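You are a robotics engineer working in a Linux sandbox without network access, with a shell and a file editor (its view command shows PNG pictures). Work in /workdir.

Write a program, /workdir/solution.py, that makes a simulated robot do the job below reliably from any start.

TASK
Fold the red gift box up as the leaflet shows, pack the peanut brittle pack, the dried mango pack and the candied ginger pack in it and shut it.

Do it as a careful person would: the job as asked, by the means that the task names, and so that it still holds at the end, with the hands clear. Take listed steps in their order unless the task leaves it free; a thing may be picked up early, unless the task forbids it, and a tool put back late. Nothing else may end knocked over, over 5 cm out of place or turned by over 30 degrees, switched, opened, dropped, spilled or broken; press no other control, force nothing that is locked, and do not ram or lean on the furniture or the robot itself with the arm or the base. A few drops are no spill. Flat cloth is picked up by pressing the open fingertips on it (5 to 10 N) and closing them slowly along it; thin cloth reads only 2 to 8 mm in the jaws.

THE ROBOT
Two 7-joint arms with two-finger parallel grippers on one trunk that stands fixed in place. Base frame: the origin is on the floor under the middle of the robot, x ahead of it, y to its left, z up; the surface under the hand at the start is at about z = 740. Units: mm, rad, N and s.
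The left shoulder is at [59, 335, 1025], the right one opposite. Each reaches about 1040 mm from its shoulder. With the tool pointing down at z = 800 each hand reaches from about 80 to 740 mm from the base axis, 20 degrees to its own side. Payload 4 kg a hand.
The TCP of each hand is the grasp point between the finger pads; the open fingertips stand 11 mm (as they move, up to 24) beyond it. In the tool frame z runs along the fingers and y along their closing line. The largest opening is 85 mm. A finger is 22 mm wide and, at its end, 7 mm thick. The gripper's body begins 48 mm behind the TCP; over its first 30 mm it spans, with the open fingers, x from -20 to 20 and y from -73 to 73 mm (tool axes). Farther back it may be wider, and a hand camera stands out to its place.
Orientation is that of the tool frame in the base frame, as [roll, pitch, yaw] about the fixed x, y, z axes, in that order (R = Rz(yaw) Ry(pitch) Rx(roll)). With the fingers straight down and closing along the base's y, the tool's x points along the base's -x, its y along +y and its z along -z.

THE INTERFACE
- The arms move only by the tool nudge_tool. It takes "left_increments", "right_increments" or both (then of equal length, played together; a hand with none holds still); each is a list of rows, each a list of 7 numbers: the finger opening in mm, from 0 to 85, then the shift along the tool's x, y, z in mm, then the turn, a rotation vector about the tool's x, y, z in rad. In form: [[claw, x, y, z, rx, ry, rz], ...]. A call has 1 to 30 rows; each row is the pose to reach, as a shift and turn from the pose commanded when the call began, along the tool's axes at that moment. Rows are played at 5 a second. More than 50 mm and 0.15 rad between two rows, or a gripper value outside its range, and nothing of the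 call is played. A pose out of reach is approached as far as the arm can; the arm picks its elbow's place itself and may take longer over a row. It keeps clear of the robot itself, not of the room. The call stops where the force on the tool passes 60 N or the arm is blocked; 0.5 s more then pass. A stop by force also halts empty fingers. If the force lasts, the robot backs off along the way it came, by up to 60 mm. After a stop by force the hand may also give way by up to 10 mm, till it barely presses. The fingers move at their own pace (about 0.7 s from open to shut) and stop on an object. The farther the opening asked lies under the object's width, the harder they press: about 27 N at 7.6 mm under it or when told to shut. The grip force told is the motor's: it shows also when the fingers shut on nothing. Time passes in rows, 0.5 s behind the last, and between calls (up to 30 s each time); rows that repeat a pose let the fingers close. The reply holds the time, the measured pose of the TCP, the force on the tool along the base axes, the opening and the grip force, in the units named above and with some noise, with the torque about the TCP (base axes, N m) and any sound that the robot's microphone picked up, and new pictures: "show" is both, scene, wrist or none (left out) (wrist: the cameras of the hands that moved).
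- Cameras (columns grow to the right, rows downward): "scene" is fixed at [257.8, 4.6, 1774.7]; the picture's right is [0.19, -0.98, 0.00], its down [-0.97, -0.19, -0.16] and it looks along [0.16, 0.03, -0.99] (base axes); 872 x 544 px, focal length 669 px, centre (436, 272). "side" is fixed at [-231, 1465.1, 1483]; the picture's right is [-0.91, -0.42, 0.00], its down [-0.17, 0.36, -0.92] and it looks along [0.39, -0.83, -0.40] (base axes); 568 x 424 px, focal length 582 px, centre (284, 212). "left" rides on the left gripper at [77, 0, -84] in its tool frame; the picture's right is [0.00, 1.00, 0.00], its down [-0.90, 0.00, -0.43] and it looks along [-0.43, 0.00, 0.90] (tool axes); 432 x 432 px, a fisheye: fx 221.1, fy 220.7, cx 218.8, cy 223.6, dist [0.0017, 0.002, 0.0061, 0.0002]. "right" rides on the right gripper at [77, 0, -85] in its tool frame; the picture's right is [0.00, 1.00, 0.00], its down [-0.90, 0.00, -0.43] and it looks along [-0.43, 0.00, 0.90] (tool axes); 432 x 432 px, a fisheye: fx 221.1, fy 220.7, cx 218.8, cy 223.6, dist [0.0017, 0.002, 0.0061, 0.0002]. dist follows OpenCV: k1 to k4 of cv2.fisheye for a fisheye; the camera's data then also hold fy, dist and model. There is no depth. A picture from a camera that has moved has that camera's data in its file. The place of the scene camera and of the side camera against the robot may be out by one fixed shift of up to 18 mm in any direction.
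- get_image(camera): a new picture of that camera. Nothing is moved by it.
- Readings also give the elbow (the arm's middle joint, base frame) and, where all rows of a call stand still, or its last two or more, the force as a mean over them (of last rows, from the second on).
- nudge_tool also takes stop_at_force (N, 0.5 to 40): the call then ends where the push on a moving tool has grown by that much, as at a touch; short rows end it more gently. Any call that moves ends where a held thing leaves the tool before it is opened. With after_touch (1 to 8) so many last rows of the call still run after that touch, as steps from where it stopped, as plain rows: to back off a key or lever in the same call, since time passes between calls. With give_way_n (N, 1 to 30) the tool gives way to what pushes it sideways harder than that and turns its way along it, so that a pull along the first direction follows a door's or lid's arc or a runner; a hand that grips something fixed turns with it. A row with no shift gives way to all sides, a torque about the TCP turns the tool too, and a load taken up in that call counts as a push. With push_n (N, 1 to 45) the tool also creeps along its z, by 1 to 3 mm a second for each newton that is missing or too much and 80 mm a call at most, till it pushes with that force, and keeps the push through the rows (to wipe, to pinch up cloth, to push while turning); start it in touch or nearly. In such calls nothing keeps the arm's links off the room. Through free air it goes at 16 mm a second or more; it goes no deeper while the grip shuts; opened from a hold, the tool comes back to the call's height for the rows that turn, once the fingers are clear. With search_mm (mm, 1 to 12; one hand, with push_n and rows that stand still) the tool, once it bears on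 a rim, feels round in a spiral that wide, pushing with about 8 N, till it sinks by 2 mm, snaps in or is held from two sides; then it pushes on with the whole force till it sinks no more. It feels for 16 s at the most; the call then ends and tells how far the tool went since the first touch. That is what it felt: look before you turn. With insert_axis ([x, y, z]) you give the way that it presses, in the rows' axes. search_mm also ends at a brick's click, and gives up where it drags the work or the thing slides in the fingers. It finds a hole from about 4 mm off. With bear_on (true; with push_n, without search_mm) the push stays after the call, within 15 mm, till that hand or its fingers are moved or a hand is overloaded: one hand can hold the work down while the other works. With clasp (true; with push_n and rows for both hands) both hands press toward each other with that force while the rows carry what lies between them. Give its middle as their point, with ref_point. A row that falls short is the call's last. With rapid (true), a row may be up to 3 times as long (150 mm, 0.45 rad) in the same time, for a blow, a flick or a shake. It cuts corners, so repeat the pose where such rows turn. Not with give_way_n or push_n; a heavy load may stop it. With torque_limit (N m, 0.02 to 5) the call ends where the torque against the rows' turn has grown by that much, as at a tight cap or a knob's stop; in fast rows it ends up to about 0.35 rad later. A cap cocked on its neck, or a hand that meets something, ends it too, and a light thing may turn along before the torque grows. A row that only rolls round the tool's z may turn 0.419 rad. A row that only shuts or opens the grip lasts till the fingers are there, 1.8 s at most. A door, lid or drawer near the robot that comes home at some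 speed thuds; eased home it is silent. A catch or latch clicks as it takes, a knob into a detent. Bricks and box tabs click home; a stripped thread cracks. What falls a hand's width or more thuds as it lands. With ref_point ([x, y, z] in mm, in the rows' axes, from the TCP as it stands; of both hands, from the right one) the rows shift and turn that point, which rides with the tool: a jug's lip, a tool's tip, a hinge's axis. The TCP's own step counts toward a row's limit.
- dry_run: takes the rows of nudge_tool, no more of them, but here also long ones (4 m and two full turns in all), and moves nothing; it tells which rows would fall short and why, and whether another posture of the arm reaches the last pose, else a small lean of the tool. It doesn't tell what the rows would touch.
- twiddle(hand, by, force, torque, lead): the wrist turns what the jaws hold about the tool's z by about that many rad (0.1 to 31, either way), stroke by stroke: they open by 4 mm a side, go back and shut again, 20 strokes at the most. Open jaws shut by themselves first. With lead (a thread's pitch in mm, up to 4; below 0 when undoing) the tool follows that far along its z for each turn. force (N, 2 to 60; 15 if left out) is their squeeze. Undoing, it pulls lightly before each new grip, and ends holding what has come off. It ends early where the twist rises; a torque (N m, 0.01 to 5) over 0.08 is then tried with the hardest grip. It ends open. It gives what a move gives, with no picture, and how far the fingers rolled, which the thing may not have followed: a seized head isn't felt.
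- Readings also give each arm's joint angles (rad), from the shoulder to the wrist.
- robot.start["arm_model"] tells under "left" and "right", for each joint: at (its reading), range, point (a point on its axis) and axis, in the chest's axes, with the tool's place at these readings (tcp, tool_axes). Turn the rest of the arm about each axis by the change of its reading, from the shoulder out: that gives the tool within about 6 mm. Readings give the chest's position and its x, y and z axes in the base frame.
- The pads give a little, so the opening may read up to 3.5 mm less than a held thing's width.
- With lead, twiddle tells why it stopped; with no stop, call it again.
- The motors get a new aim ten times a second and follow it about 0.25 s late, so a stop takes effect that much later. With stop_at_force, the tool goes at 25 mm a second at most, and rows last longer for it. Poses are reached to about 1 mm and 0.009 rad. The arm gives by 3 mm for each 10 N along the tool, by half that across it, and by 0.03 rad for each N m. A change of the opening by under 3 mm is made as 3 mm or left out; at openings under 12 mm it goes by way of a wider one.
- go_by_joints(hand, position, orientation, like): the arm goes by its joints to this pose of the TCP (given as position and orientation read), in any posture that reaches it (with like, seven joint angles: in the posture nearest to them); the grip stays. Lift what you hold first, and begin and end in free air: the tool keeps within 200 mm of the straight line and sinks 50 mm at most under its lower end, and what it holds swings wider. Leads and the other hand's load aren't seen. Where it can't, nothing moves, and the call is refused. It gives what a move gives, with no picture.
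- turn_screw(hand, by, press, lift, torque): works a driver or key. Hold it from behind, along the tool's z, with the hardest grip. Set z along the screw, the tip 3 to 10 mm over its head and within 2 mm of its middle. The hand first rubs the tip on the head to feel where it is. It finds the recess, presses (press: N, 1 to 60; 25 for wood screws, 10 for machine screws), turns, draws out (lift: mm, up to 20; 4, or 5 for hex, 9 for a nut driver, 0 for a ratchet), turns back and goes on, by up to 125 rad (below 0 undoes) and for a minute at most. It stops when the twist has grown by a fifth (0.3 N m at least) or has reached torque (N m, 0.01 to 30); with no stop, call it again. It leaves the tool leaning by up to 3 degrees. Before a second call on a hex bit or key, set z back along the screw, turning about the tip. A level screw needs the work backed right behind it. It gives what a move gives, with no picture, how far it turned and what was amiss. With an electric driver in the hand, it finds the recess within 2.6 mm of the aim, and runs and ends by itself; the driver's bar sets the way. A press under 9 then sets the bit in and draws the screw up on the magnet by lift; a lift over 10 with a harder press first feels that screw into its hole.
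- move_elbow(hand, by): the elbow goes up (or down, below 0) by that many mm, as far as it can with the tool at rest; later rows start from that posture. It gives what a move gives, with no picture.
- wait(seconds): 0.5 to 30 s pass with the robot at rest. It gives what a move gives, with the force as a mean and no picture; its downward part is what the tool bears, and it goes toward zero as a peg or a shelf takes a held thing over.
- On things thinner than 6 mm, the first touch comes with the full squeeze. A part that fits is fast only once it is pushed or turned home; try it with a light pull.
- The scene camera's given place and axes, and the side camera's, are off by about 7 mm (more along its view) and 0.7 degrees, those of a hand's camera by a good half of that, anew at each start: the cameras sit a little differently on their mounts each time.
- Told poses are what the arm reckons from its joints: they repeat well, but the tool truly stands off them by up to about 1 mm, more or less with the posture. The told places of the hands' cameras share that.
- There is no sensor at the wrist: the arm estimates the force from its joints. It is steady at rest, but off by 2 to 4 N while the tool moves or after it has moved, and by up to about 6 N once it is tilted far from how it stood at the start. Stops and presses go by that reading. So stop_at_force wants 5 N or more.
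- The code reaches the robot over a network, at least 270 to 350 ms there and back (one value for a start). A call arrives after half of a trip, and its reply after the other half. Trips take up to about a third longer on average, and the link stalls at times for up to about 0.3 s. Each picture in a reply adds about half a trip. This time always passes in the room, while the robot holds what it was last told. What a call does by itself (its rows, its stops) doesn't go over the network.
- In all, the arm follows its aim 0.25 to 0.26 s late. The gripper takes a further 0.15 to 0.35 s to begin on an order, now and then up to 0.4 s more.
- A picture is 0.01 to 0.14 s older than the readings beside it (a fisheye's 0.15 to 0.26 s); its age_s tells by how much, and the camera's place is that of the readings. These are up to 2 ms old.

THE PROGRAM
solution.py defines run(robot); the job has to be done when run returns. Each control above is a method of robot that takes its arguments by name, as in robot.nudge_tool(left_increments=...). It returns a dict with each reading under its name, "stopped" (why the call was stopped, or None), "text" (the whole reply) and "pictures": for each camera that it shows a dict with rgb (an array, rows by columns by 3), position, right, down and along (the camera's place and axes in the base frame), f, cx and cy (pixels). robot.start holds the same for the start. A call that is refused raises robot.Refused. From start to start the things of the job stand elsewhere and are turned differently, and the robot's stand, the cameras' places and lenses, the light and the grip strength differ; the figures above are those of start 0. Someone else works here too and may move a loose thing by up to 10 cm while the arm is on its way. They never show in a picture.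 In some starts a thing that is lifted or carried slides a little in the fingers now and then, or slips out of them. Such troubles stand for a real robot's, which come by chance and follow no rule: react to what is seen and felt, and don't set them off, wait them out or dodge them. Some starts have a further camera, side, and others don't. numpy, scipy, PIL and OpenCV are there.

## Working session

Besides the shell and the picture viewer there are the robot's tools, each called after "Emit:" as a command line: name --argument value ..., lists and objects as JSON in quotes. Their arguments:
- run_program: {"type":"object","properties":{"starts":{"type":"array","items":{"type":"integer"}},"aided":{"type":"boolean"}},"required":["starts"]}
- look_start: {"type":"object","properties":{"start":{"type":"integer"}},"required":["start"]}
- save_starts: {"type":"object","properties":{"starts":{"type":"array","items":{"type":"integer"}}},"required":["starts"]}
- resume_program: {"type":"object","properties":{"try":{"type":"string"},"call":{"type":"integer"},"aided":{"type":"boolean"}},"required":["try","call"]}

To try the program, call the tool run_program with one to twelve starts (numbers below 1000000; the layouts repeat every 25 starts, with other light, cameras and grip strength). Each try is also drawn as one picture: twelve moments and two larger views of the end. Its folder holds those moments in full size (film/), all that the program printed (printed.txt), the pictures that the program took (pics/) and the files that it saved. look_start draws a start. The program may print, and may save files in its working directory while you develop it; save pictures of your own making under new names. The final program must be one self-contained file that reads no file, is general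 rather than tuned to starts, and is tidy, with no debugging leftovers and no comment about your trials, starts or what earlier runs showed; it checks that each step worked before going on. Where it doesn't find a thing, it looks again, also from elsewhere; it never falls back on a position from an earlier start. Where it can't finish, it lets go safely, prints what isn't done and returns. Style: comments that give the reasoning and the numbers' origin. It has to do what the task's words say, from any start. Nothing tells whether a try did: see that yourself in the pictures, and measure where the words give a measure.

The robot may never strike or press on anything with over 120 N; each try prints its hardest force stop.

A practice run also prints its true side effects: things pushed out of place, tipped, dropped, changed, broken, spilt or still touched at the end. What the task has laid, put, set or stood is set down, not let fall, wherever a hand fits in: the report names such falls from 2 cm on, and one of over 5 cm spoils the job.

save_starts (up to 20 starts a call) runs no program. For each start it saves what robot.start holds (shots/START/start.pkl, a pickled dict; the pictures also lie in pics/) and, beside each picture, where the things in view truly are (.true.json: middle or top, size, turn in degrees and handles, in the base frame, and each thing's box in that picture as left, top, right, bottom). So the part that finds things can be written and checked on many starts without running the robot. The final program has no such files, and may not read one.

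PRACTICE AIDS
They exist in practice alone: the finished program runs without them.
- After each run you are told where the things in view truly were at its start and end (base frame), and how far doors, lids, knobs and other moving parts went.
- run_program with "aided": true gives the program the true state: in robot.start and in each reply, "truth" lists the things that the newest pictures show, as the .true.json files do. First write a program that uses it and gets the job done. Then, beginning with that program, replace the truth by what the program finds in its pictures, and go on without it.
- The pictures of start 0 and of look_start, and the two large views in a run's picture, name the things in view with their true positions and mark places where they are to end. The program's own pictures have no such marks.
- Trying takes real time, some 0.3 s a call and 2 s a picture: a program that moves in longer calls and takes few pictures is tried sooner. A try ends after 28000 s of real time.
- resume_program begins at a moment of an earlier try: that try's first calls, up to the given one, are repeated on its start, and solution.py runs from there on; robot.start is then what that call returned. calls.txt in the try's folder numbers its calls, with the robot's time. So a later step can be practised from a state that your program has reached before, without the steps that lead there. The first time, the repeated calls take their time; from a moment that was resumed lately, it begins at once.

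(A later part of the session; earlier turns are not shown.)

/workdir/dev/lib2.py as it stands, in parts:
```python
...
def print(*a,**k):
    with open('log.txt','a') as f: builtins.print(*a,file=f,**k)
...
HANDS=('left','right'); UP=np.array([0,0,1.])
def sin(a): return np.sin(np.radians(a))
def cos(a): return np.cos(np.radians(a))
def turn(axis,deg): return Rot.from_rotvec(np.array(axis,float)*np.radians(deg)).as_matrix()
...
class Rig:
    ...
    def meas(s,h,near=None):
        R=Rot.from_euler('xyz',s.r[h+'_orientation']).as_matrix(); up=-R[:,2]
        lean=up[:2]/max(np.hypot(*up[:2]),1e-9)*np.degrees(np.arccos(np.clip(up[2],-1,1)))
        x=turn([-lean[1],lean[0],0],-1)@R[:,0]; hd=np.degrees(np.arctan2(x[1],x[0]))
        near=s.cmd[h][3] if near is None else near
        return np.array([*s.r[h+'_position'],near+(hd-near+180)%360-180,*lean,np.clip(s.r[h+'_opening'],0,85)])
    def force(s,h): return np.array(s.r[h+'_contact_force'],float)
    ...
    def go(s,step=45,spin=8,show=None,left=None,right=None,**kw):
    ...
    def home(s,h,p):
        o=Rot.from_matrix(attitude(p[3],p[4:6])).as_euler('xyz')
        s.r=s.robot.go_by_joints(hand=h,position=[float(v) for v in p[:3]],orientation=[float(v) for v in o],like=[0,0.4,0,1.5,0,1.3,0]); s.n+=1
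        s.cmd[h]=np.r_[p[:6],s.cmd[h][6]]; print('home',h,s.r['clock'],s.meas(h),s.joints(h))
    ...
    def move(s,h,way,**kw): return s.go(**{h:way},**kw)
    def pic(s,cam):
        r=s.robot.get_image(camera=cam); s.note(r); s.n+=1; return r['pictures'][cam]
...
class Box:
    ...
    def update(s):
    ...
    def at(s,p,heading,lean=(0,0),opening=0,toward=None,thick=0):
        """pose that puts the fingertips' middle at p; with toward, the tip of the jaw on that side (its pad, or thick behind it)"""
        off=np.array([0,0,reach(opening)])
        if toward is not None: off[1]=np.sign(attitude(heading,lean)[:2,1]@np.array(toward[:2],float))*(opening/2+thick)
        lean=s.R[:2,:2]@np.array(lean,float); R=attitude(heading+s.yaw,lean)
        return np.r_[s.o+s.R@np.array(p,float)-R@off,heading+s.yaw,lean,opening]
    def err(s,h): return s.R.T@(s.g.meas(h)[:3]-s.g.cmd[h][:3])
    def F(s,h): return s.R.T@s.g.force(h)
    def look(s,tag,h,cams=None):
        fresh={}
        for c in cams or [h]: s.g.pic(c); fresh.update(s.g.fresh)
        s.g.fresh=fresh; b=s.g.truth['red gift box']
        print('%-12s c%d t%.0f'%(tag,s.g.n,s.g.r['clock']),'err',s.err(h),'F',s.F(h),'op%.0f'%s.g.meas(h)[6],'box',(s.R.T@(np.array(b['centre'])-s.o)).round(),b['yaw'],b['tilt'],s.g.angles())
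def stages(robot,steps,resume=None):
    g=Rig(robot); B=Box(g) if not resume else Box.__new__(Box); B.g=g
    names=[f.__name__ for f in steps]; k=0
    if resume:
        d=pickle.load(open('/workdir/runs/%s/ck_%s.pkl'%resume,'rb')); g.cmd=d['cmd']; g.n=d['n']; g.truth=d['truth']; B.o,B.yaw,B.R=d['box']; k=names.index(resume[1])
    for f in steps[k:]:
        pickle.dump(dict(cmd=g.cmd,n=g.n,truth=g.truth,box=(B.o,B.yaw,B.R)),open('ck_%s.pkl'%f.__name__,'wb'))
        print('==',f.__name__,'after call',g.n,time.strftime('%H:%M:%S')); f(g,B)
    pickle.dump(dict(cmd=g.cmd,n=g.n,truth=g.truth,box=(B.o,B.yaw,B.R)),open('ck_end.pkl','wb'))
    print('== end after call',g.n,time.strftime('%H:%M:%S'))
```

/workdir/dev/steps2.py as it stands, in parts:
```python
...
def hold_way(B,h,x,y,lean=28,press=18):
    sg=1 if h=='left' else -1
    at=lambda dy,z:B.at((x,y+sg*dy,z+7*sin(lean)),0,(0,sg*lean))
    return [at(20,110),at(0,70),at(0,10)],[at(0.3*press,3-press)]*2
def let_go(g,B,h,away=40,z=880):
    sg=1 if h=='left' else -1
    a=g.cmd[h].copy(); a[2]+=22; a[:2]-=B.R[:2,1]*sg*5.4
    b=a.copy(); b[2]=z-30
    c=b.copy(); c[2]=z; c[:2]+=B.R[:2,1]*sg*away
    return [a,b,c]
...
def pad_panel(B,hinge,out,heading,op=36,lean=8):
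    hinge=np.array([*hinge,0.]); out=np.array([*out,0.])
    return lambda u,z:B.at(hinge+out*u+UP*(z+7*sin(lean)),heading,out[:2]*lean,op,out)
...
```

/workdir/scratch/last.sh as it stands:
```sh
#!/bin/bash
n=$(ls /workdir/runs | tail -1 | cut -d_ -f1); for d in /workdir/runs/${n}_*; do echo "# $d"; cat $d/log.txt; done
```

Emit:
run_program --starts '[3]' --aided true

```text
start 3: the program ran to its end; ended at 199 s after 92 calls; force stops 0; side effects: gift box is still touched; gift box inner is still touched; picture: runs/021_start3/film.png
truly, at the start (base frame, mm): red gift box middle [492.0, 104.0, 741.0], turned 179.0 degrees; peanut brittle pack middle [470.0, -300.0, 758.0], turned -119.0 degrees; red gift box inside top [492.0, 102.0, 743.0], turned 179.0 degrees; dried mango pack middle [539.0, -338.0, 758.0], turned -119.0 degrees; candied ginger pack middle [607.0, -376.0, 758.0], turned -119.0 degrees; sweets board middle [539.0, -338.0, 744.0], turned -119.0 degrees; red gift box lid flap middle [486.0, -175.0, 741.0], turned to 0.0 degrees (shut 90.0, open 0.0); red gift box left lid wing middle [593.0, -92.0, 741.0], turned to 0.0 degrees (shut 90.0, open 0.0); red gift box lid middle [488.0, -87.0, 741.0], turned to -0.0 degrees (shut 90.0, open 0.0); red gift box right side middle [377.0, 107.0, 741.0], turned to 0.0 degrees (shut 90.0, open 0.0); red gift box back wall middle [490.0, 6.0, 741.0], turned to -0.0 degrees (shut 90.0, open 0.0); red gift box front wall middle [495.0, 202.0, 741.0], turned to -0.0 degrees (shut 90.0, open 0.0); red gift box right back ear middle [375.0, 9.0, 741.0], turned to 0.0 degrees (shut 90.0, open 0.0); red gift box right front ear middle [379.0, 207.0, 741.0], turned to -0.0 degrees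 (shut 90.0, open 0.0); red gift box wall top middle [495.0, 230.0, 741.0], turned to -0.0 degrees (shut 90.0, open 0.0); red gift box right lid wing middle [383.0, -88.0, 741.0], turned to 0.0 degrees (shut 90.0, open 0.0)
truly, at the end (base frame, mm): red gift box middle [526.0, 109.0, 741.0], turned -179.0 degrees; peanut brittle pack middle [470.0, -300.0, 758.0], turned -119.0 degrees; red gift box inside top [526.0, 108.0, 743.0], turned -179.0 degrees; dried mango pack middle [539.0, -338.0, 758.0], turned -119.0 degrees; candied ginger pack middle [607.0, -376.0, 758.0], turned -119.0 degrees; red gift box wall top middle [525.0, 181.0, 789.0], turned to 95.1 degrees (shut 90.0, open 0.0); red gift box front wall middle [525.0, 184.0, 766.0], turned to 88.7 degrees (shut 90.0, open 0.0); red gift box inner wall middle [525.0, 169.0, 767.0], turned to 64.4 degrees (shut 90.0, open 0.0); red gift box back wall middle [528.0, 11.0, 742.0], turned to 0.0 degrees (shut 90.0, open 0.0); red gift box left front ear middle [587.0, 181.0, 765.0], turned to 89.5 degrees (shut 90.0, open 0.0); red gift box left back ear middle [594.0, 30.0, 765.0], turned to 68.3 degrees (shut 90.0, open 0.0); red gift box left side middle [618.0, 111.0, 766.0], turned to 90.3 degrees (shut 90.0, open 0.0); red gift box right back ear middle [413.0, 10.0, 742.0], turned to 0.0 degrees (shut 90.0, open 0.0); red gift box right front ear middle [409.0, 207.0, 742.0], turned to 0.0 degrees (shut 90.0, open 0.0); red gift box lid middle [530.0, -82.0, 742.0], turned to -0.0 degrees (shut 90.0, open 0.0); red gift box right side middle [411.0, 107.0, 742.0], turned to 0.0 degrees (shut 90.0, open 0.0)
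truly, parts that move: red gift box lid flap turns from 90 (shut) to 0 (open) degrees: 0 at the start, 0 to 0 on the way, 0 at the end; red gift box left lid wing turns from 90 (shut) to 0 (open) degrees: 0 at the start, 0 to 0 on the way, 0 at the end; red gift box lid turns from 90 (shut) to 0 (open) degrees: -0 at the start, -0 to -0 on the way, -0 at the end; red gift box right side turns from 90 (shut) to 0 (open) degrees: 0 at the start, 0 to 0 on the way, 0 at the end; red gift box back wall turns from 90 (shut) to 0 (open) degrees: -0 at the start, -0 to -0 on the way, 0 at the end; red gift box front wall turns from 90 (shut) to 0 (open) degrees: -0 at the start, -0 to 92.7 on the way, 88.7 at the end; red gift box right back ear turns from 90 (shut) to 0 (open) degrees: 0 at the start, 0 to 0 on the way, 0 at the end; red gift box right front ear turns from 90 (shut) to 0 (open) degrees: -0 at the start, -0 to -0 on the way, 0 at the end
```

```bash
cd /workdir; bash scratch/last.sh
```

```text
# /workdir/runs/021_start3
== ready after call 0 19:54:02
home left 8.5 [ 450.1  299.8 1000.1    0.     0.2    0.1   85. ] [-0.1, 0.3, -0.2, 1.7, 0.0, 1.2, -0.1]
home right 17.8 [ 450.  -200.8 1000.3    0.3   -0.1    0.2   85. ] [0.3, 0.3, -0.0, 1.7, 0.0, 1.2, -0.3]
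== drag after call 2 19:54:27
[-1.9  0.5  9.2] [-1.5 -2.5 10.2]
[-4.9 -2.7  7.2] [-0.8 -1.1  3.8] [-1.5 -2.8  7.7] [-1.   0.6  3.9]
dragged      c7 t25 err [ 0.1 -0.2 -0.5] F [-0.6 -1.2 -0.3] op0 box [-4. -1.  2.] 179.0 0 
== far_side after call 7 19:54:46
   give 5.8 edge -2.2 [5.8 0.9 3. ] [11.1 -0.5 -1.4]
   give 6.8 edge -3.4 [6.8 1.6 3.4] [13.1 -0.4 -0.6]
far lift     c14 t41 err [-0.3 -0.2  0.6] F [-0.2  0.3  1.2] op36 box [-1.  1.  1.] 180.0 0 Fs=16
far top      c16 t48 err [ 5.7 -0.9 14.7] F [ 1.7  1.8 21.7] op0 box [-1.  1.  1.] -180.0 0 Fbe=-37 Ffe=-37 Fs=150
far rest     c19 t59 err [-0.3 -0.7  0. ] F [-0.7 -0.9 -2.2] op0 box [-0.  1.  1.] 180.0 0 Fbe=-41 Ffe=-40 Fs=83
== near_side after call 19 19:56:12
hold         c22 t68 err [ 0.9 -3.4 15. ] F [-5.1 -1.2 28.2] op0 box [-0. -0.  1.] 180.0 0 Fbe=-41 Ffe=-40 Fs=83
   give 6.3 edge -1.7 [-6.3  0.6  2.6] [-7.6 -2.3  8.9]
near lift    c26 t77 err [-0.6  0.  -0.4] F [ 1.9 -1.8 -0.1] op36 box [3. 1. 1.] -179.0 0 Fbe=-41 Ffe=-40 Fs=83
near top     c28 t84 err [-0.1  0.  -0.1] F [ 0.8 -0.9  2.6] op0 box [3. 1. 1.] -179.0 0 Fbe=-41 Ffe=-40 Fs=83
near rest    c31 t96 err [ 0.8  0.  -0.4] F [ 2.2 -0.8  0.9] op0 box [3. 1. 1.] -179.0 0 Fbe=-41 Ffe=-40 Fs=83
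== back_ears after call 31 19:57:42
ear top      c34 t102 err [ 0.   0.4 -1. ] F [ 2.3 -2.2  0.7] op0 box [3. 1. 1.] -179.0 0 Ffe=-40 Fs=83
ear rest     c36 t106 err [-0.4  0.1  0.4] F [ 2.3 -0.2  0.9] op0 box [3. 1. 1.] -179.0 0 Ffe=-40 Fs=83
ear top      c39 t113 err [-0.3  0.3 -0.5] F [ 0.6 -1.8  0.3] op0 box [3. 1. 1.] -179.0 0 Fbe=128 Ffe=-40 Fs=89
ear rest     c41 t116 err [-0.3 -0.5 -0.3] F [ 2.3 -0.4  0.7] op0 box [3. 1. 1.] -179.0 0 Fbe=68 Ffe=-40 Fs=88
== front_ears after call 41 19:58:37
hold         c44 t126 err [ 0.7  3.3 14.9] F [-2.3 -2.6 25.2] op0 box [2. 1. 1.] -179.0 0 Fbe=68 Ffe=-40 Fs=88
ear top      c47 t132 err [-0.7 -0.   0.2] F [-1.9  1.  -1.6] op0 box [-0. -0.  1.] -179.0 0 Fbe=68 Ffe=142 Fs=89
ear rest     c49 t137 err [-0.1 -0.2  0.4] F [ 0.3 -0.4 -1.6] op0 box [ 1. -0.  1.] -179.0 0 Fbe=68 Ffe=76 Fs=88
ear top      c52 t145 err [0.1 0.1 0.7] F [ 0.6  1.1 -1.4] op0 box [ 1. -0.  1.] -179.0 0 Fbe=68 Ffe=76 Fs=88
ear rest     c54 t148 err [0.7 0.3 0.7] F [-1.2 -0.3 -2.3] op0 box [ 1. -0.  1.] -179.0 0 Fbe=68 Ffe=76 Fs=88
== front_lift after call 54 19:59:52
front        c56 t153 err [ 0.6  0.3 -0.3] F [ 0.3 -0.9 -0.1] op0 box [ 1. -0.  1.] -179.0 0 Fbe=68 Ffe=76 Fs=88
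   give 5.2 edge -1.8 [0.3 5.2 1.9] [-1.3  9.2  3.4]
rest         c59 t160 err [0.1 0.3 0. ] F [-0.3 -0.5  0.8] op0 box [ 1. -1.  1.] -179.0 0 iw=5 Fbe=68 Ffe=76 Fs=88 wt=12
== front_curl after call 59 20:00:23
curl         c62 t164 err [0.5 0.1 1.2] F [-1.2  3.6 -0.7] op0 box [ 1. -1.  1.] -179.0 0 fw=45 iw=16 Fbe=68 Ffe=80 Fs=83 wt=32
up           c65 t167 err [0.1 0.3 0.7] F [0.5 1.1 1.4] op0 box [ 1. -1.  1.] -179.0 0 fw=83 iw=13 Fbe=68 Ffe=88 Fs=82 wt=27
rest         c68 t170 err [0.1 0.1 0.9] F [-1.6 -0.7 -0.9] op0 box [ 1. -1.  1.] -179.0 0 fw=42 iw=6 Fbe=68 Ffe=78 Fs=82 wt=15
== front_over after call 68 20:00:52
122          c71 t176 err [ 0.4 -0.   0.6] F [1.1 5.7 0.4] op50 box [ 1. -1.  1.] -179.0 0 fw=87 iw=9 Fbe=68 Ffe=89 Fs=81 wt=21
149          c74 t179 err [0.4 0.8 1.8] F [0.1 2.3 1. ] op50 box [ 1. -1.  1.] -179.0 0 fw=93 iw=16 Fbe=68 Ffe=107 Fs=81 wt=34
179          c77 t182 err [ 0.7 -0.8  4.5] F [-1.6  0.9  5. ] op50 box [ 1. -1.  1.] -179.0 0 fw=92 iw=24 Fbe=68 Ffe=106 Fs=82 wt=54
209          c80 t185 err [ 1.  -0.6  2.7] F [ 0.4 -1.5  2.1] op42 box [ 1. -1.  1.] -179.0 0 fw=90 iw=29 Fbe=68 Ffe=93 Fs=88 wt=84
234          c83 t189 err [ 1.3 -1.9  3.7] F [-0.6 -1.8  4.9] op33 box [ 1. -1.  1.] -179.0 0 fw=89 iw=37 Fbe=68 Ffe=90 Fs=90 wt=98
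258          c86 t192 err [ 1.3 -2.7  5.6] F [-0.7 -4.4  6.5] op20 box [ 1. -1.  1.] -179.0 0 fw=89 iw=61 Fbe=68 Ffe=90 Fs=90 wt=98
w6           c89 t195 err [ 1.3 -4.9  6.9] F [-2.4 -5.9  7.4] op20 box [ 1. -1.  1.] -179.0 0 fw=89 iw=66 Fbe=68 Ffe=90 Fs=90 wt=94
open         c92 t198 err [ 1.  -2.   1.8] F [-0.4 -3.1  3.4] op31 box [ 1. -1.  1.] -179.0 0 fw=89 iw=64 Fbe=68 Ffe=90 Fs=90 wt=95
== end after call 92 20:02:14
```

```bash
cd /workdir; cat > dev/e4.py <<'E'
def near_side(g,B):
    a,b=hold_way(B,'left',14,30,press=25)
    g.go(right=let_go(g,B,'right',60),left=[B.at((60,60,120),0,(0,28))]*2+a)
    g.go(left=b,right=[B.at((-140,-25,120),-90,opening=36)])
    B.look('hold','left',['scene']); B.update()
    h='right'; L=48.2
    for lean,pre,z,n,dz in [(8,3,-2,1,8),(8,6,-2,1,8),(8,6,-2,4,8),(8,9,-2,4,8),(8,9,-2,1,8),(0,3,-2,1,8),(0,6,-2,1,8),(0,6,-2,4,8),(0,9,-2,4,8),(3,6,0.5,2,8),(3,6,-5,2,8),(14,6,-2,2,8),(-5,6,-2,2,8)]:
        T=pad_panel(B,(-91.5,-25),(-1,0),-90,36,lean)
        if lean<0: T=(lambda T0:lambda u,z:T0(u,z-7*sin(lean)+3.2))(T)
        g.move(h,[T(L+8,10),T(L+8,z),T(L+8,z),T(L-pre,z),T(L-pre,z)],step=14); e=B.err(h); F=B.F(h)
        g.move(h,[T(L-pre-0.7*k/n,dz*k/n) for k in range(1,n+1)]); g.pic(h)
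        print((lean,pre,z,n),e,F,'|',B.err(h),B.F(h),g.fresh.get('right side',{}).get('now'),g.truth['red gift box']['centre'][0])
        g.move(h,[T(L+8,8)])
def run(robot):
    stages(robot,[ready,drag,far_side,near_side],('021_start3','near_side'))
E
cat dev/lib2.py dev/steps2.py dev/e4.py > solution.py
```

```text
(no output)
```

Emit:
resume_program --try "021_start3" --call 19 --aided true

```text
start 3: the program ran to its end; ended at 136 s after 55 calls; force stops 0; side effects: gift box is still touched; picture: runs/022_start3/film.png
truly, at the start (base frame, mm): red gift box middle [492.0, 104.0, 741.0], turned 179.0 degrees; peanut brittle pack middle [470.0, -300.0, 758.0], turned -119.0 degrees; red gift box inside top [492.0, 102.0, 743.0], turned 179.0 degrees; dried mango pack middle [539.0, -338.0, 758.0], turned -119.0 degrees; candied ginger pack middle [607.0, -376.0, 758.0], turned -119.0 degrees; sweets board middle [539.0, -338.0, 744.0], turned -119.0 degrees; red gift box lid flap middle [486.0, -175.0, 741.0], turned to 0.0 degrees (shut 90.0, open 0.0); red gift box left lid wing middle [593.0, -92.0, 741.0], turned to 0.0 degrees (shut 90.0, open 0.0); red gift box lid middle [488.0, -87.0, 741.0], turned to -0.0 degrees (shut 90.0, open 0.0); red gift box right side middle [377.0, 107.0, 741.0], turned to 0.0 degrees (shut 90.0, open 0.0); red gift box back wall middle [490.0, 6.0, 741.0], turned to -0.0 degrees (shut 90.0, open 0.0); red gift box front wall middle [495.0, 202.0, 741.0], turned to -0.0 degrees (shut 90.0, open 0.0); red gift box right back ear middle [375.0, 9.0, 741.0], turned to 0.0 degrees (shut 90.0, open 0.0); red gift box right front ear middle [379.0, 207.0, 741.0], turned to -0.0 degrees (shut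 90.0, open 0.0); red gift box wall top middle [495.0, 230.0, 741.0], turned to -0.0 degrees (shut 90.0, open 0.0); red gift box right lid wing middle [383.0, -88.0, 741.0], turned to 0.0 degrees (shut 90.0, open 0.0)
truly, at the end (base frame, mm): red gift box middle [528.0, 110.0, 741.0], turned -179.0 degrees; peanut brittle pack middle [470.0, -300.0, 758.0], turned -119.0 degrees; red gift box inside top [528.0, 108.0, 743.0], turned -179.0 degrees; dried mango pack middle [539.0, -338.0, 758.0], turned -119.0 degrees; candied ginger pack middle [607.0, -376.0, 758.0], turned -119.0 degrees; red gift box right side middle [413.0, 107.0, 741.0], turned to -0.0 degrees (shut 90.0, open 0.0); red gift box front wall middle [526.0, 208.0, 742.0], turned to 0.0 degrees (shut 90.0, open 0.0); red gift box right back ear middle [415.0, 10.0, 742.0], turned to 0.1 degrees (shut 90.0, open 0.0); red gift box wall top middle [526.0, 236.0, 742.0], turned to 0.1 degrees (shut 90.0, open 0.0); red gift box left side middle [623.0, 112.0, 765.0], turned to 82.7 degrees (shut 90.0, open 0.0); red gift box left front ear middle [639.0, 206.0, 763.0], turned to -39.5 degrees (shut 90.0, open 0.0); red gift box inner wall middle [525.0, 263.0, 742.0], turned to -0.0 degrees (shut 90.0, open 0.0); red gift box right front ear middle [411.0, 207.0, 742.0], turned to 0.0 degrees (shut 90.0, open 0.0); red gift box back wall middle [531.0, 12.0, 741.0], turned to 0.0 degrees (shut 90.0, open 0.0); red gift box left back ear middle [642.0, 21.0, 763.0], turned to -40.6 degrees (shut 90.0, open 0.0); red gift box right lid wing middle [427.0, -87.0, 742.0], turned to 0.0 degrees (shut 90.0, open 0.0)
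truly, parts that move: red gift box lid flap turns from 90 (shut) to 0 (open) degrees: 0 at the start, 0 to 0 on the way, 0 at the end; red gift box left lid wing turns from 90 (shut) to 0 (open) degrees: 0 at the start, 0 to 0 on the way, 0 at the end; red gift box lid turns from 90 (shut) to 0 (open) degrees: -0 at the start, -0 to -0 on the way, -0 at the end; red gift box right side turns from 90 (shut) to 0 (open) degrees: 0 at the start, 0 to 7.3 on the way, -0 at the end; red gift box back wall turns from 90 (shut) to 0 (open) degrees: -0 at the start, -0 to -0 on the way, 0 at the end; red gift box front wall turns from 90 (shut) to 0 (open) degrees: -0 at the start, -0 to -0 on the way, 0 at the end; red gift box right back ear turns from 90 (shut) to 0 (open) degrees: 0 at the start, 0 to 0.1 on the way, 0.1 at the end; red gift box right front ear turns from 90 (shut) to 0 (open) degrees: -0 at the start, -0 to -0 on the way, 0 at the end
```

```bash
cd /workdir; bash scratch/last.sh
```

```text
# /workdir/runs/022_start3
== near_side after call 19 20:06:31
hold         c22 t69 err [ 1.3 -5.2 21.6] F [-8.2 -2.  42.6] op0 box [-0. -0.  1.] 180.0 0 Fbe=-41 Ffe=-40 Fs=83
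(8, 3, -2, 1) [-2.1  0.8  2.7] [-4.5 -2.5  7.9] | [-0.1  0.  -0.1] [ 0.4 -1.   0.5] 0.8 522.0
(8, 6, -2, 1) [-4.2  1.8  2.5] [-7.7 -0.4  6.4] | [-4.8  1.2 -1.9] [-4.1  1.  -2. ] 7.3 523.0
(8, 6, -2, 4) [-3.9  1.1  2.4] [-7.2 -0.6  7.2] | [-4.3  0.9 -2.4] [-5.8  0.  -0.6] 6.5 523.0
(8, 9, -2, 4) [-6.4  0.9  2.4] [-8.7 -1.5  9.9] | [-6.3  0.6 -2.4] [-6.2  0.4 -0.3] 6.5 523.0
(8, 9, -2, 1) [-5.8  1.2  2.3] [-7.7 -1.8  8.7] | [-6.2  1.4 -2.2] [-7.  -0.6 -1.5] 6.9 524.0
(0, 3, -2, 1) [-2.2  0.2  3.1] [-3.2 -2.7  7.2] | [ 0.8 -0.7  0.1] [ 1.1 -1.1  0.2] 1.0 524.0
  STOP 48 stopped in row 1 (right hand): the held thing left the tool; the commanded 
(0, 6, -2, 1) [-4.4  0.7  2.9] [-5.8 -2.8  7. ] | [0. 0. 0.] [ 1.7 -0.1  0. ] 0.8 525.0
(0, 6, -2, 4) [-3.5  0.8  3.4] [-3.1 -1.1  8.3] | [-1.1 -0.3  0.6] [ 1.7 -0.3  1.9] 0.3 527.0
(0, 9, -2, 4) [-4.5  0.6  3.2] [-3.7 -3.3  8.5] | [-0.5 -0.1 -0.5] [ 1.6 -0.3 -0.1] 1.2 529.0
(3, 6, 0.5, 2) [-0.4 -0.4  1. ] [ 2.7 -0.3  2.3] | [-0.6 -0.3 -0.1] [ 1.7 -0.7  1.1] -0.0 528.0
(3, 6, -5, 2) [-4.   1.1  5.7] [-4.6 -2.5 12.4] | [-1.1 -0.7 -0.1] [ 1.1 -1.   0. ] -0.0 528.0
(14, 6, -2, 2) [-2.   0.1  2.4] [-2.4 -1.3  5.3] | [-0.9  0.  -0.4] [ 1.1 -0.2 -0.9] 0.0 528.0
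(-5, 6, -2, 2) [-1.3  0.4  1.4] [-0.3  0.   2.5] | [-1.3 -0.1  0.1] [ 1.7 -2.1  0.6] -0.0 528.0
== end after call 74 20:09:50
```

```bash
cd /workdir
cat > dev/steps2.py <<'E'
TIP=6.5; K=1.6
def ready(g,B):
    g.home('left',np.array([450,300,1000,0,0,0,85.])); g.home('right',np.array([450,-200,1000,0,0,0,85.]))
def hold_at(B,h,x,y,z,lean=28):
    sg=1 if h=='left' else -1
    return B.at((x,y,z+7*sin(lean)),0,(0,sg*lean))
def hold_way(B,h,x,y,z=3):
    sg=1 if h=='left' else -1
    return [hold_at(B,h,x,y+sg*20,120),hold_at(B,h,x,y,75),hold_at(B,h,x,y,z+7)]
def press(g,B,h,push=(0,0),depth=22):
    free=g.cmd[h].copy(); F0=B.F(h); p=free.copy(); p[2]-=7+depth; p[:2]+=B.R[:2,1]*(1 if h=='left' else -1)*0.25*depth
    g.move(h,[p,p]); F=B.F(h)-F0
    p[:2]+=B.R[:2,:2]@(F[:2]-0.5*np.array(push))/K
    g.move(h,[p,p]); print('   hold',F,B.F(h)-F0,B.err(h)); g.free=getattr(g,'free',{}); g.free[h]=free
def let_go(g,B,h,away=40,z=880):
    sg=1 if h=='left' else -1
    a=g.free[h].copy(); b=a.copy(); b[2]=z-30
    c=b.copy(); c[2]=z; c[:2]+=B.R[:2,1]*sg*away
    return [a,b,c]
def panel(B,hinge,out,heading,lean=0):
    hinge=np.array([*hinge,0.]); out=np.array([*out,0.])
    return lambda u,z:B.at(hinge+out*u+UP*z,heading,out[:2]*lean,0,-out,TIP)
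def pad_panel(B,hinge,out,heading,op=36,lean=8):
    hinge=np.array([*hinge,0.]); out=np.array([*out,0.])
    return lambda u,z:B.at(hinge+out*u+UP*(z+7*sin(lean)),heading,out[:2]*lean,op,out)
def lift_edge(g,B,h,T,length,pre=7,first=55):
    out=T(1,0)[:3]-T(0,0)[:3]; u=length-pre-1
    g.move(h,[T(length+8,6),T(length+8,-0.5),T(length+8,-0.5),T(length-3,-1.5),T(u,-2),T(u,-2)],step=12)
    for k in range(3):
        give=(g.meas(h)[:3]-g.cmd[h][:3])@out; print('   give %.1f edge %.1f'%(give,u+give-length),B.err(h),B.F(h))
        if give>pre-1: break
        u-=pre-give+1; g.move(h,[T(u,-2)]*2)
    d=u+give-length; r=length-give
    g.move(h,[T(d+r*cos(a),-2+r*sin(a)) for a in np.linspace(0,first,12)[1:]],step=12); print('   lifted',B.err(h),B.F(h))
    g.move(h,[T(d+(length+4)*cos(first*0.7),length*sin(first*0.75)),T(d+length+8,length*sin(first*0.5)),T(d+length+8,4)],step=14)
    return d
def fold_edge(g,B,h,P,length,top,tag,dwell=5,push=0,lean=0):
    T=pad_panel(B,*P); g.move(h,[T(length+8,70),T(length+8,15)])
    d=lift_edge(g,B,h,T,length); B.look(tag+' lift',h)
    r=length-9; T=panel(B,*P,lean)
    arc=lambda a,r,dz=0:T(r*cos(a),dz+r*sin(a))
    face=lambda a:T(r*cos(a)+1.5*sin(a),1.5+r*sin(a)-1.5*cos(a))
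    edge=lambda a,dz=0:T(length*cos(a)-5+dz*0.2,1.5+length*sin(a)-1.5*cos(a)-dz)
    if push: over=[face(a) for a in (100,110,120)]+[(face(130)+edge(130))/2,edge(138),edge(min(top,149))]; last=[edge(top),edge(top,push),edge(top,push)]
    else: over=[face(a) for a in np.linspace(100,top,7)]; last=over[-1:]
    z0=3+13*sin(lean)
    g.move(h,[T(length+10,32)]*4+[T(length+8,z0),T(length-2,z0)]+[arc(a,r+d) for a,d in ((15,2),(25,1),(35,0),(45,0),(55,0),(65,0),(77,0),(90,0))]+over+last,step=14)
    B.look(tag+' top',h)
    if dwell: g.r=g.robot.wait(seconds=dwell); g.n+=1
    g.move(h,over[::-1]+[face(a) for a in (96,93,90,87,84,81,78,74,70)]+[T(26,r),T(28,75)],step=14)
    B.look(tag+' rest',h)
def drag(g,B):
    goal=np.array([526,110.]); yaw=0
    P={'left':(0,100),'right':(0,-200)}
    g.go(**{h:[B.at((*P[h],100),0),B.at((*P[h],10),0)] for h in HANDS})
    g.go(**{h:[B.at((*P[h],-1),0)]*2 for h in HANDS}); print(B.F('left'),B.F('right'))
    o0,y0=B.o.copy(),B.yaw; way={h:[] for h in HANDS}
    for t in np.linspace(0,1,6)[1:]:
        B.o[:2]=o0[:2]+(goal-o0[:2])*t; B.yaw=y0+(yaw-y0)*t; B.R=turn(UP,B.yaw)
        for h in HANDS: way[h].append(B.at((*P[h],-1),0))
    g.go(**way); print(B.F('left'),B.err('left'),B.F('right'),B.err('right'))
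    g.go(**{h:[B.at((*P[h],8),0),B.at((*P[h],120),0)] for h in HANDS}); B.look('dragged','left',['scene']); B.update()
def far_side(g,B):
    g.go(left=[B.at((140,25,120),90,opening=36)],right=hold_way(B,'right',-20,-30)); press(g,B,'right',(-10,0))
    fold_edge(g,B,'left',((91.5,25),(1,0),90),48.2,160,'far',5,8)
def near_side(g,B):
    if not hasattr(g,'free'): g.free={'right':hold_at(B,'right',-20,-30,10)}
    g.go(right=let_go(g,B,'right',60),left=[B.at((60,60,120),0,(0,28))]*2+hold_way(B,'left',20,30))
    g.go(right=[B.at((-140,-25,120),-90,opening=36)]); press(g,B,'left',(10,0))
    B.look('hold','left',['scene']); B.update()
    fold_edge(g,B,'right',((-91.5,-25),(-1,0),-90),48.2,160,'near',5,8)
def fold_ear(g,B,h,sx,sy,top,r=44,z=12):
    lean=(-sx*6,sy*12); hd=90*sy
    def ear(a):
        n=np.array([sx*cos(a),sy*sin(a),0]); d=np.array([-sx*sin(a),sy*cos(a),0])
        return B.at(np.array([sx*92.5,sy*70.8,z])+d*r+n*(1.5+9*abs(cos(a))+11*abs(sin(a))),hd,lean)
    out=lambda z:ear(-62)+[0,0,z-12,0,0,0,0]
    g.move(h,[out(90),out(z)])
    g.move(h,[ear(a) for a in np.linspace(-62,top,16)]+[ear(top)],step=25); B.look('ear top',h)
    up=ear(35); up[2]+=75
    g.move(h,[ear(a) for a in np.linspace(top,35,8)]+[up],step=30); B.look('ear rest',h)
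def back_ears(g,B):
    for sx in (-1,1): fold_ear(g,B,'right',sx,-1,150)
def front_ears(g,B):
    g.go(left=let_go(g,B,'left',70),right=[B.at((40,-110,120),0,(0,-28))]*2+hold_way(B,'right',0,-48))
    g.go(left=[B.at((135,114,100),90,(-6,12))]); press(g,B,'right',(0,-8))
    B.look('hold','right',['scene']); B.update()
    for sx in (1,-1): fold_ear(g,B,'left',sx,1,150)
def chain(alpha,phi,r,skin=1.5):
    """point (y,z) on the inner wall's outer face, r from its crease"""
    d=lambda a:np.array([cos(a),sin(a)])
    return np.array([74.1,1.5])+48.1*d(alpha)+7*d(alpha+phi/2)+r*d(alpha+phi)+skin*d(alpha+phi-90)
def front_lift(g,B):
    h='left'; T=pad_panel(B,(0,125.5),(0,1),0)
    g.move(h,[T(58,80),T(58,20)]); B.look('front',h,['scene']); B.update(); T=pad_panel(B,(0,125.5),(0,1),0)
    lift_edge(g,B,h,T,50,7,65); B.look('rest',h)
def front_curl(g,B):
    h='left'
    T=lambda y,z,lean=0:B.at((0,y,z),0,(0,lean),0,(0,-1),TIP)
    edge=lambda a,p:T(*(chain(a,p,46.3)-[0,13]))
    g.move(h,[T(188,40)]*4+[T(186,2),T(176,1.5)]+[edge(a,p) for a,p in ((2,19),(8,23),(14,27),(20,31),(28,36),(36,41),(44,46))],step=14); B.look('curl',h,[h,'right'])
    g.move(h,[T(*chain(a,p,33)) for a,p in ((52,48),(60,50),(70,52),(78,55))],step=14); B.look('up',h,[h,'right'])
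    g.move(h,[T(*chain(a,p,33)) for a,p in ((70,50),(58,42),(46,32),(36,22))]+[T(160,65)],step=14); B.look('rest',h,[h,'right'])
def front_over(g,B):
    h='left'
    def U(a,p,r=38,w=None):
        th=a+p; lean=np.clip(180-th,0,55); C=chain(a,p,r)
        if th<125: C=C+7*np.array([cos(lean),-sin(lean)])
        if w is None: w=50 if th<=180 else 77-C[0]
        return B.at((0,*C),0,(0,lean),w,(0,-1))
    first=U(40,22); a=first.copy(); a[:3]+=B.R@[0,25,25]; b=first.copy(); b[:3]+=B.R@[0,12,-5]
    cams=[h,'right']
    g.move(h,[a,b]+[U(a,p) for a,p in ((45,25),(55,28),(65,31),(75,34),(85,37))],step=14); B.look('122',h,cams)
    g.move(h,[U(a,p) for a,p in ((88,44),(89,52),(89,60))],step=14); B.look('149',h,cams)
    g.move(h,[U(a,p) for a,p in ((89,70),(89,80),(89,90))],step=14); B.look('179',h,cams)
    g.move(h,[U(a,p) for a,p in ((89,100),(89,110),(89,120),(89,120))],step=14); B.look('209',h,cams)
    g.move(h,[U(90,p) for p in (128,128,136,136,144,144,144)],step=14); B.look('234',h,cams)
def front_click(g,B):
    h='left'; cams=[h,'right']
    P=lambda z,w:B.at((0,76.5,z),0,(0,0),w,(0,1))
    C=lambda z,w:B.at((0,70.6,z),0,(0,0),w)
    g.move(h,[P(20,27)]*3+[P(19,22)]*3); B.look('w22',h,cams)
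    g.move(h,[P(20,17)]*3+[P(21,13)]*3); B.look('w13',h,cams)
    g.move(h,[C(22,2)]*6); B.look('w2',h,cams)
    g.move(h,[C(26,2),C(26,2),C(22,2),C(18,2),C(18,2)]); B.look('wiggle',h,cams)
    g.move(h,[C(20,26)]*4+[C(90,26)]); B.look('open',h,cams)
def flap(g,B):
    g.go(right=let_go(g,B,'right',120),left=[B.at((0,30,130),0,(0,28))]*2+hold_way(B,'left',0,-148))
    g.go(right=[B.at((0,-300,120),0,opening=36)]); press(g,B,'left',(0,8))
    B.look('hold','left',['scene']); B.update()
    fold_edge(g,B,'right',((0,-260.1),(0,-1),0),39,180,'flap',5,0,15)
def wings(g,B):
    for sx in (-1,1):
        g.move('right',[B.at((sx*100,-260,130),-90,opening=36)])
        fold_edge(g,B,'right',((sx*87,-212),(sx,0),-90),40,168,'wing',2)
def lid_point(a,c,r,skin=1.5):
    d=lambda a:np.array([-cos(a),sin(a)])
    return np.array([-74.1,1.5])+48.1*d(a)+r*d(a+c)+skin*d(a+c-90)
def lid_lift(g,B):
    g.go(left=let_go(g,B,'left',30)+hold_way(B,'left',0,-98),right=[B.at((0,-290,130),0,opening=60)]); press(g,B,'left',(0,10))
    B.look('hold','left',['scene']); B.update(); h='right'
    T=pad_panel(B,(0,-122.2),(0,-1),0,60); g.move(h,[T(148,70),T(148,15)])
    lift_edge(g,B,h,T,139.4,7,48); B.look('lid rest',h,[h,'left'])
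def lid_over(g,B):
    h='right'; cams=[h,'left']
    g.go(left=let_go(g,B,'left',60)+hold_way(B,'left',0,76,51),right=[B.at((0,-285,60),0)]*4); press(g,B,'left',(0,0),8)
    T=lambda a,c,r=120:B.at((0,*lid_point(a,c,r)),0,(0,-10),0,(0,1),TIP)
    g.move(h,[B.at((0,-275,20),0,(0,-10)),T(0,14,130),T(8,20,124)]+[T(a,c) for a,c in ((20,22),(35,24),(50,27))],step=25); B.look('77',h,cams)
    g.move(h,[T(a,c,r) for a,c,r in ((65,30,115),(78,33,110),(86,37,105))],step=25); B.look('123',h,cams)
    for c in (50,62,72,80,86):
        g.move(h,[T(89,c,100)],step=14); B.look('lid%d'%c,h,cams)
    g.move(h,[T(90,92,100),T(90,96,100)],step=8); B.look('shut',h,cams)
    g.move(h,[T(90,90,100),T(90,80,100),T(90,40,100)],step=14); B.look('released',h,cams)
E
sed -i "s/pickle.dump(dict(cmd=g.cmd,n=g.n,/pickle.dump(dict(free=getattr(g,'free',None),cmd=g.cmd,n=g.n,/g; s/k=names.index(resume\[1\])/k=names.index(resume[1])\n        if d.get('free'): g.free=d['free']/" dev/lib2.py
cat > dev/e4.py <<'E'
def run(robot):
    stages(robot,[ready,drag,far_side,near_side,back_ears,front_ears,front_lift,front_curl,front_over,front_click,flap,wings,lid_lift,lid_over],('021_start3','near_side'))
E
cat dev/lib2.py dev/steps2.py dev/e4.py > solution.py; python3 -m py_compile solution.py
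```

```text
(no output)
```

Emit:
resume_program --try "021_start3" --call 19 --aided true

```text
start 3: the program ran to its end; ended at 358 s after 164 calls; force stops 0; side effects: gift box lid is still touched; gift box flap is still touched; picture: runs/023_start3/film.png
truly, at the start (base frame, mm): red gift box middle [492.0, 104.0, 741.0], turned 179.0 degrees; peanut brittle pack middle [470.0, -300.0, 758.0], turned -119.0 degrees; red gift box inside top [492.0, 102.0, 743.0], turned 179.0 degrees; dried mango pack middle [539.0, -338.0, 758.0], turned -119.0 degrees; candied ginger pack middle [607.0, -376.0, 758.0], turned -119.0 degrees; sweets board middle [539.0, -338.0, 744.0], turned -119.0 degrees; red gift box lid flap middle [486.0, -175.0, 741.0], turned to 0.0 degrees (shut 90.0, open 0.0); red gift box left lid wing middle [593.0, -92.0, 741.0], turned to 0.0 degrees (shut 90.0, open 0.0); red gift box lid middle [488.0, -87.0, 741.0], turned to -0.0 degrees (shut 90.0, open 0.0); red gift box right side middle [377.0, 107.0, 741.0], turned to 0.0 degrees (shut 90.0, open 0.0); red gift box back wall middle [490.0, 6.0, 741.0], turned to -0.0 degrees (shut 90.0, open 0.0); red gift box front wall middle [495.0, 202.0, 741.0], turned to -0.0 degrees (shut 90.0, open 0.0); red gift box right back ear middle [375.0, 9.0, 741.0], turned to 0.0 degrees (shut 90.0, open 0.0); red gift box right front ear middle [379.0, 207.0, 741.0], turned to -0.0 degrees (shut 90.0, open 0.0); red gift box wall top middle [495.0, 230.0, 741.0], turned to -0.0 degrees (shut 90.0, open 0.0); red gift box right lid wing middle [383.0, -88.0, 741.0], turned to 0.0 degrees (shut 90.0, open 0.0)
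truly, at the end (base frame, mm): red gift box middle [516.0, 338.0, 754.0], turned -180.0 degrees; peanut brittle pack middle [470.0, -300.0, 758.0], turned -119.0 degrees; red gift box inside top [516.0, 337.0, 756.0], turned -180.0 degrees; dried mango pack middle [539.0, -338.0, 758.0], turned -119.0 degrees; candied ginger pack middle [607.0, -376.0, 758.0], turned -119.0 degrees; red gift box lid flap middle [517.0, 94.0, 857.0], turned to 50.0 degrees (shut 90.0, open 0.0); red gift box lid middle [516.0, 157.0, 803.0], turned to 22.7 degrees (shut 90.0, open 0.0); red gift box back wall middle [516.0, 240.0, 764.0], turned to 1.9 degrees (shut 90.0, open 0.0); red gift box left lid wing middle [602.0, 164.0, 820.0], turned to 92.7 degrees (shut 90.0, open 0.0); red gift box left back ear middle [582.0, 265.0, 786.0], turned to 78.7 degrees (shut 90.0, open 0.0); red gift box right back ear middle [450.0, 265.0, 786.0], turned to 78.6 degrees (shut 90.0, open 0.0); red gift box right lid wing middle [411.0, 154.0, 804.0], turned to 0.3 degrees (shut 90.0, open 0.0); red gift box left side middle [608.0, 341.0, 778.0], turned to 87.8 degrees (shut 90.0, open 0.0); red gift box right side middle [423.0, 340.0, 778.0], turned to 87.5 degrees (shut 90.0, open 0.0); red gift box left front ear middle [579.0, 417.0, 771.0], turned to 78.6 degrees (shut 90.0, open 0.0); red gift box right front ear middle [451.0, 416.0, 772.0], turned to 79.0 degrees (shut 90.0, open 0.0)
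truly, parts that move: red gift box lid flap turns from 90 (shut) to 0 (open) degrees: 0 at the start, 0 to 172 on the way, 50 at the end; red gift box left lid wing turns from 90 (shut) to 0 (open) degrees: 0 at the start, 0 to 161.5 on the way, 92.7 at the end; red gift box lid turns from 90 (shut) to 0 (open) degrees: -0 at the start, -0 to 47 on the way, 22.7 at the end; red gift box right side turns from 90 (shut) to 0 (open) degrees: 0 at the start, 0 to 160.3 on the way, 87.5 at the end; red gift box back wall turns from 90 (shut) to 0 (open) degrees: -0 at the start, -1.9 to 2.2 on the way, 1.9 at the end; red gift box front wall turns from 90 (shut) to 0 (open) degrees: -0 at the start, -0.1 to 0.1 on the way, 0 at the end; red gift box right back ear turns from 90 (shut) to 0 (open) degrees: 0 at the start, -76.7 to 148.5 on the way, 78.6 at the end; red gift box right front ear turns from 90 (shut) to 0 (open) degrees: -0 at the start, -76.8 to 149.1 on the way, 79 at the end
```

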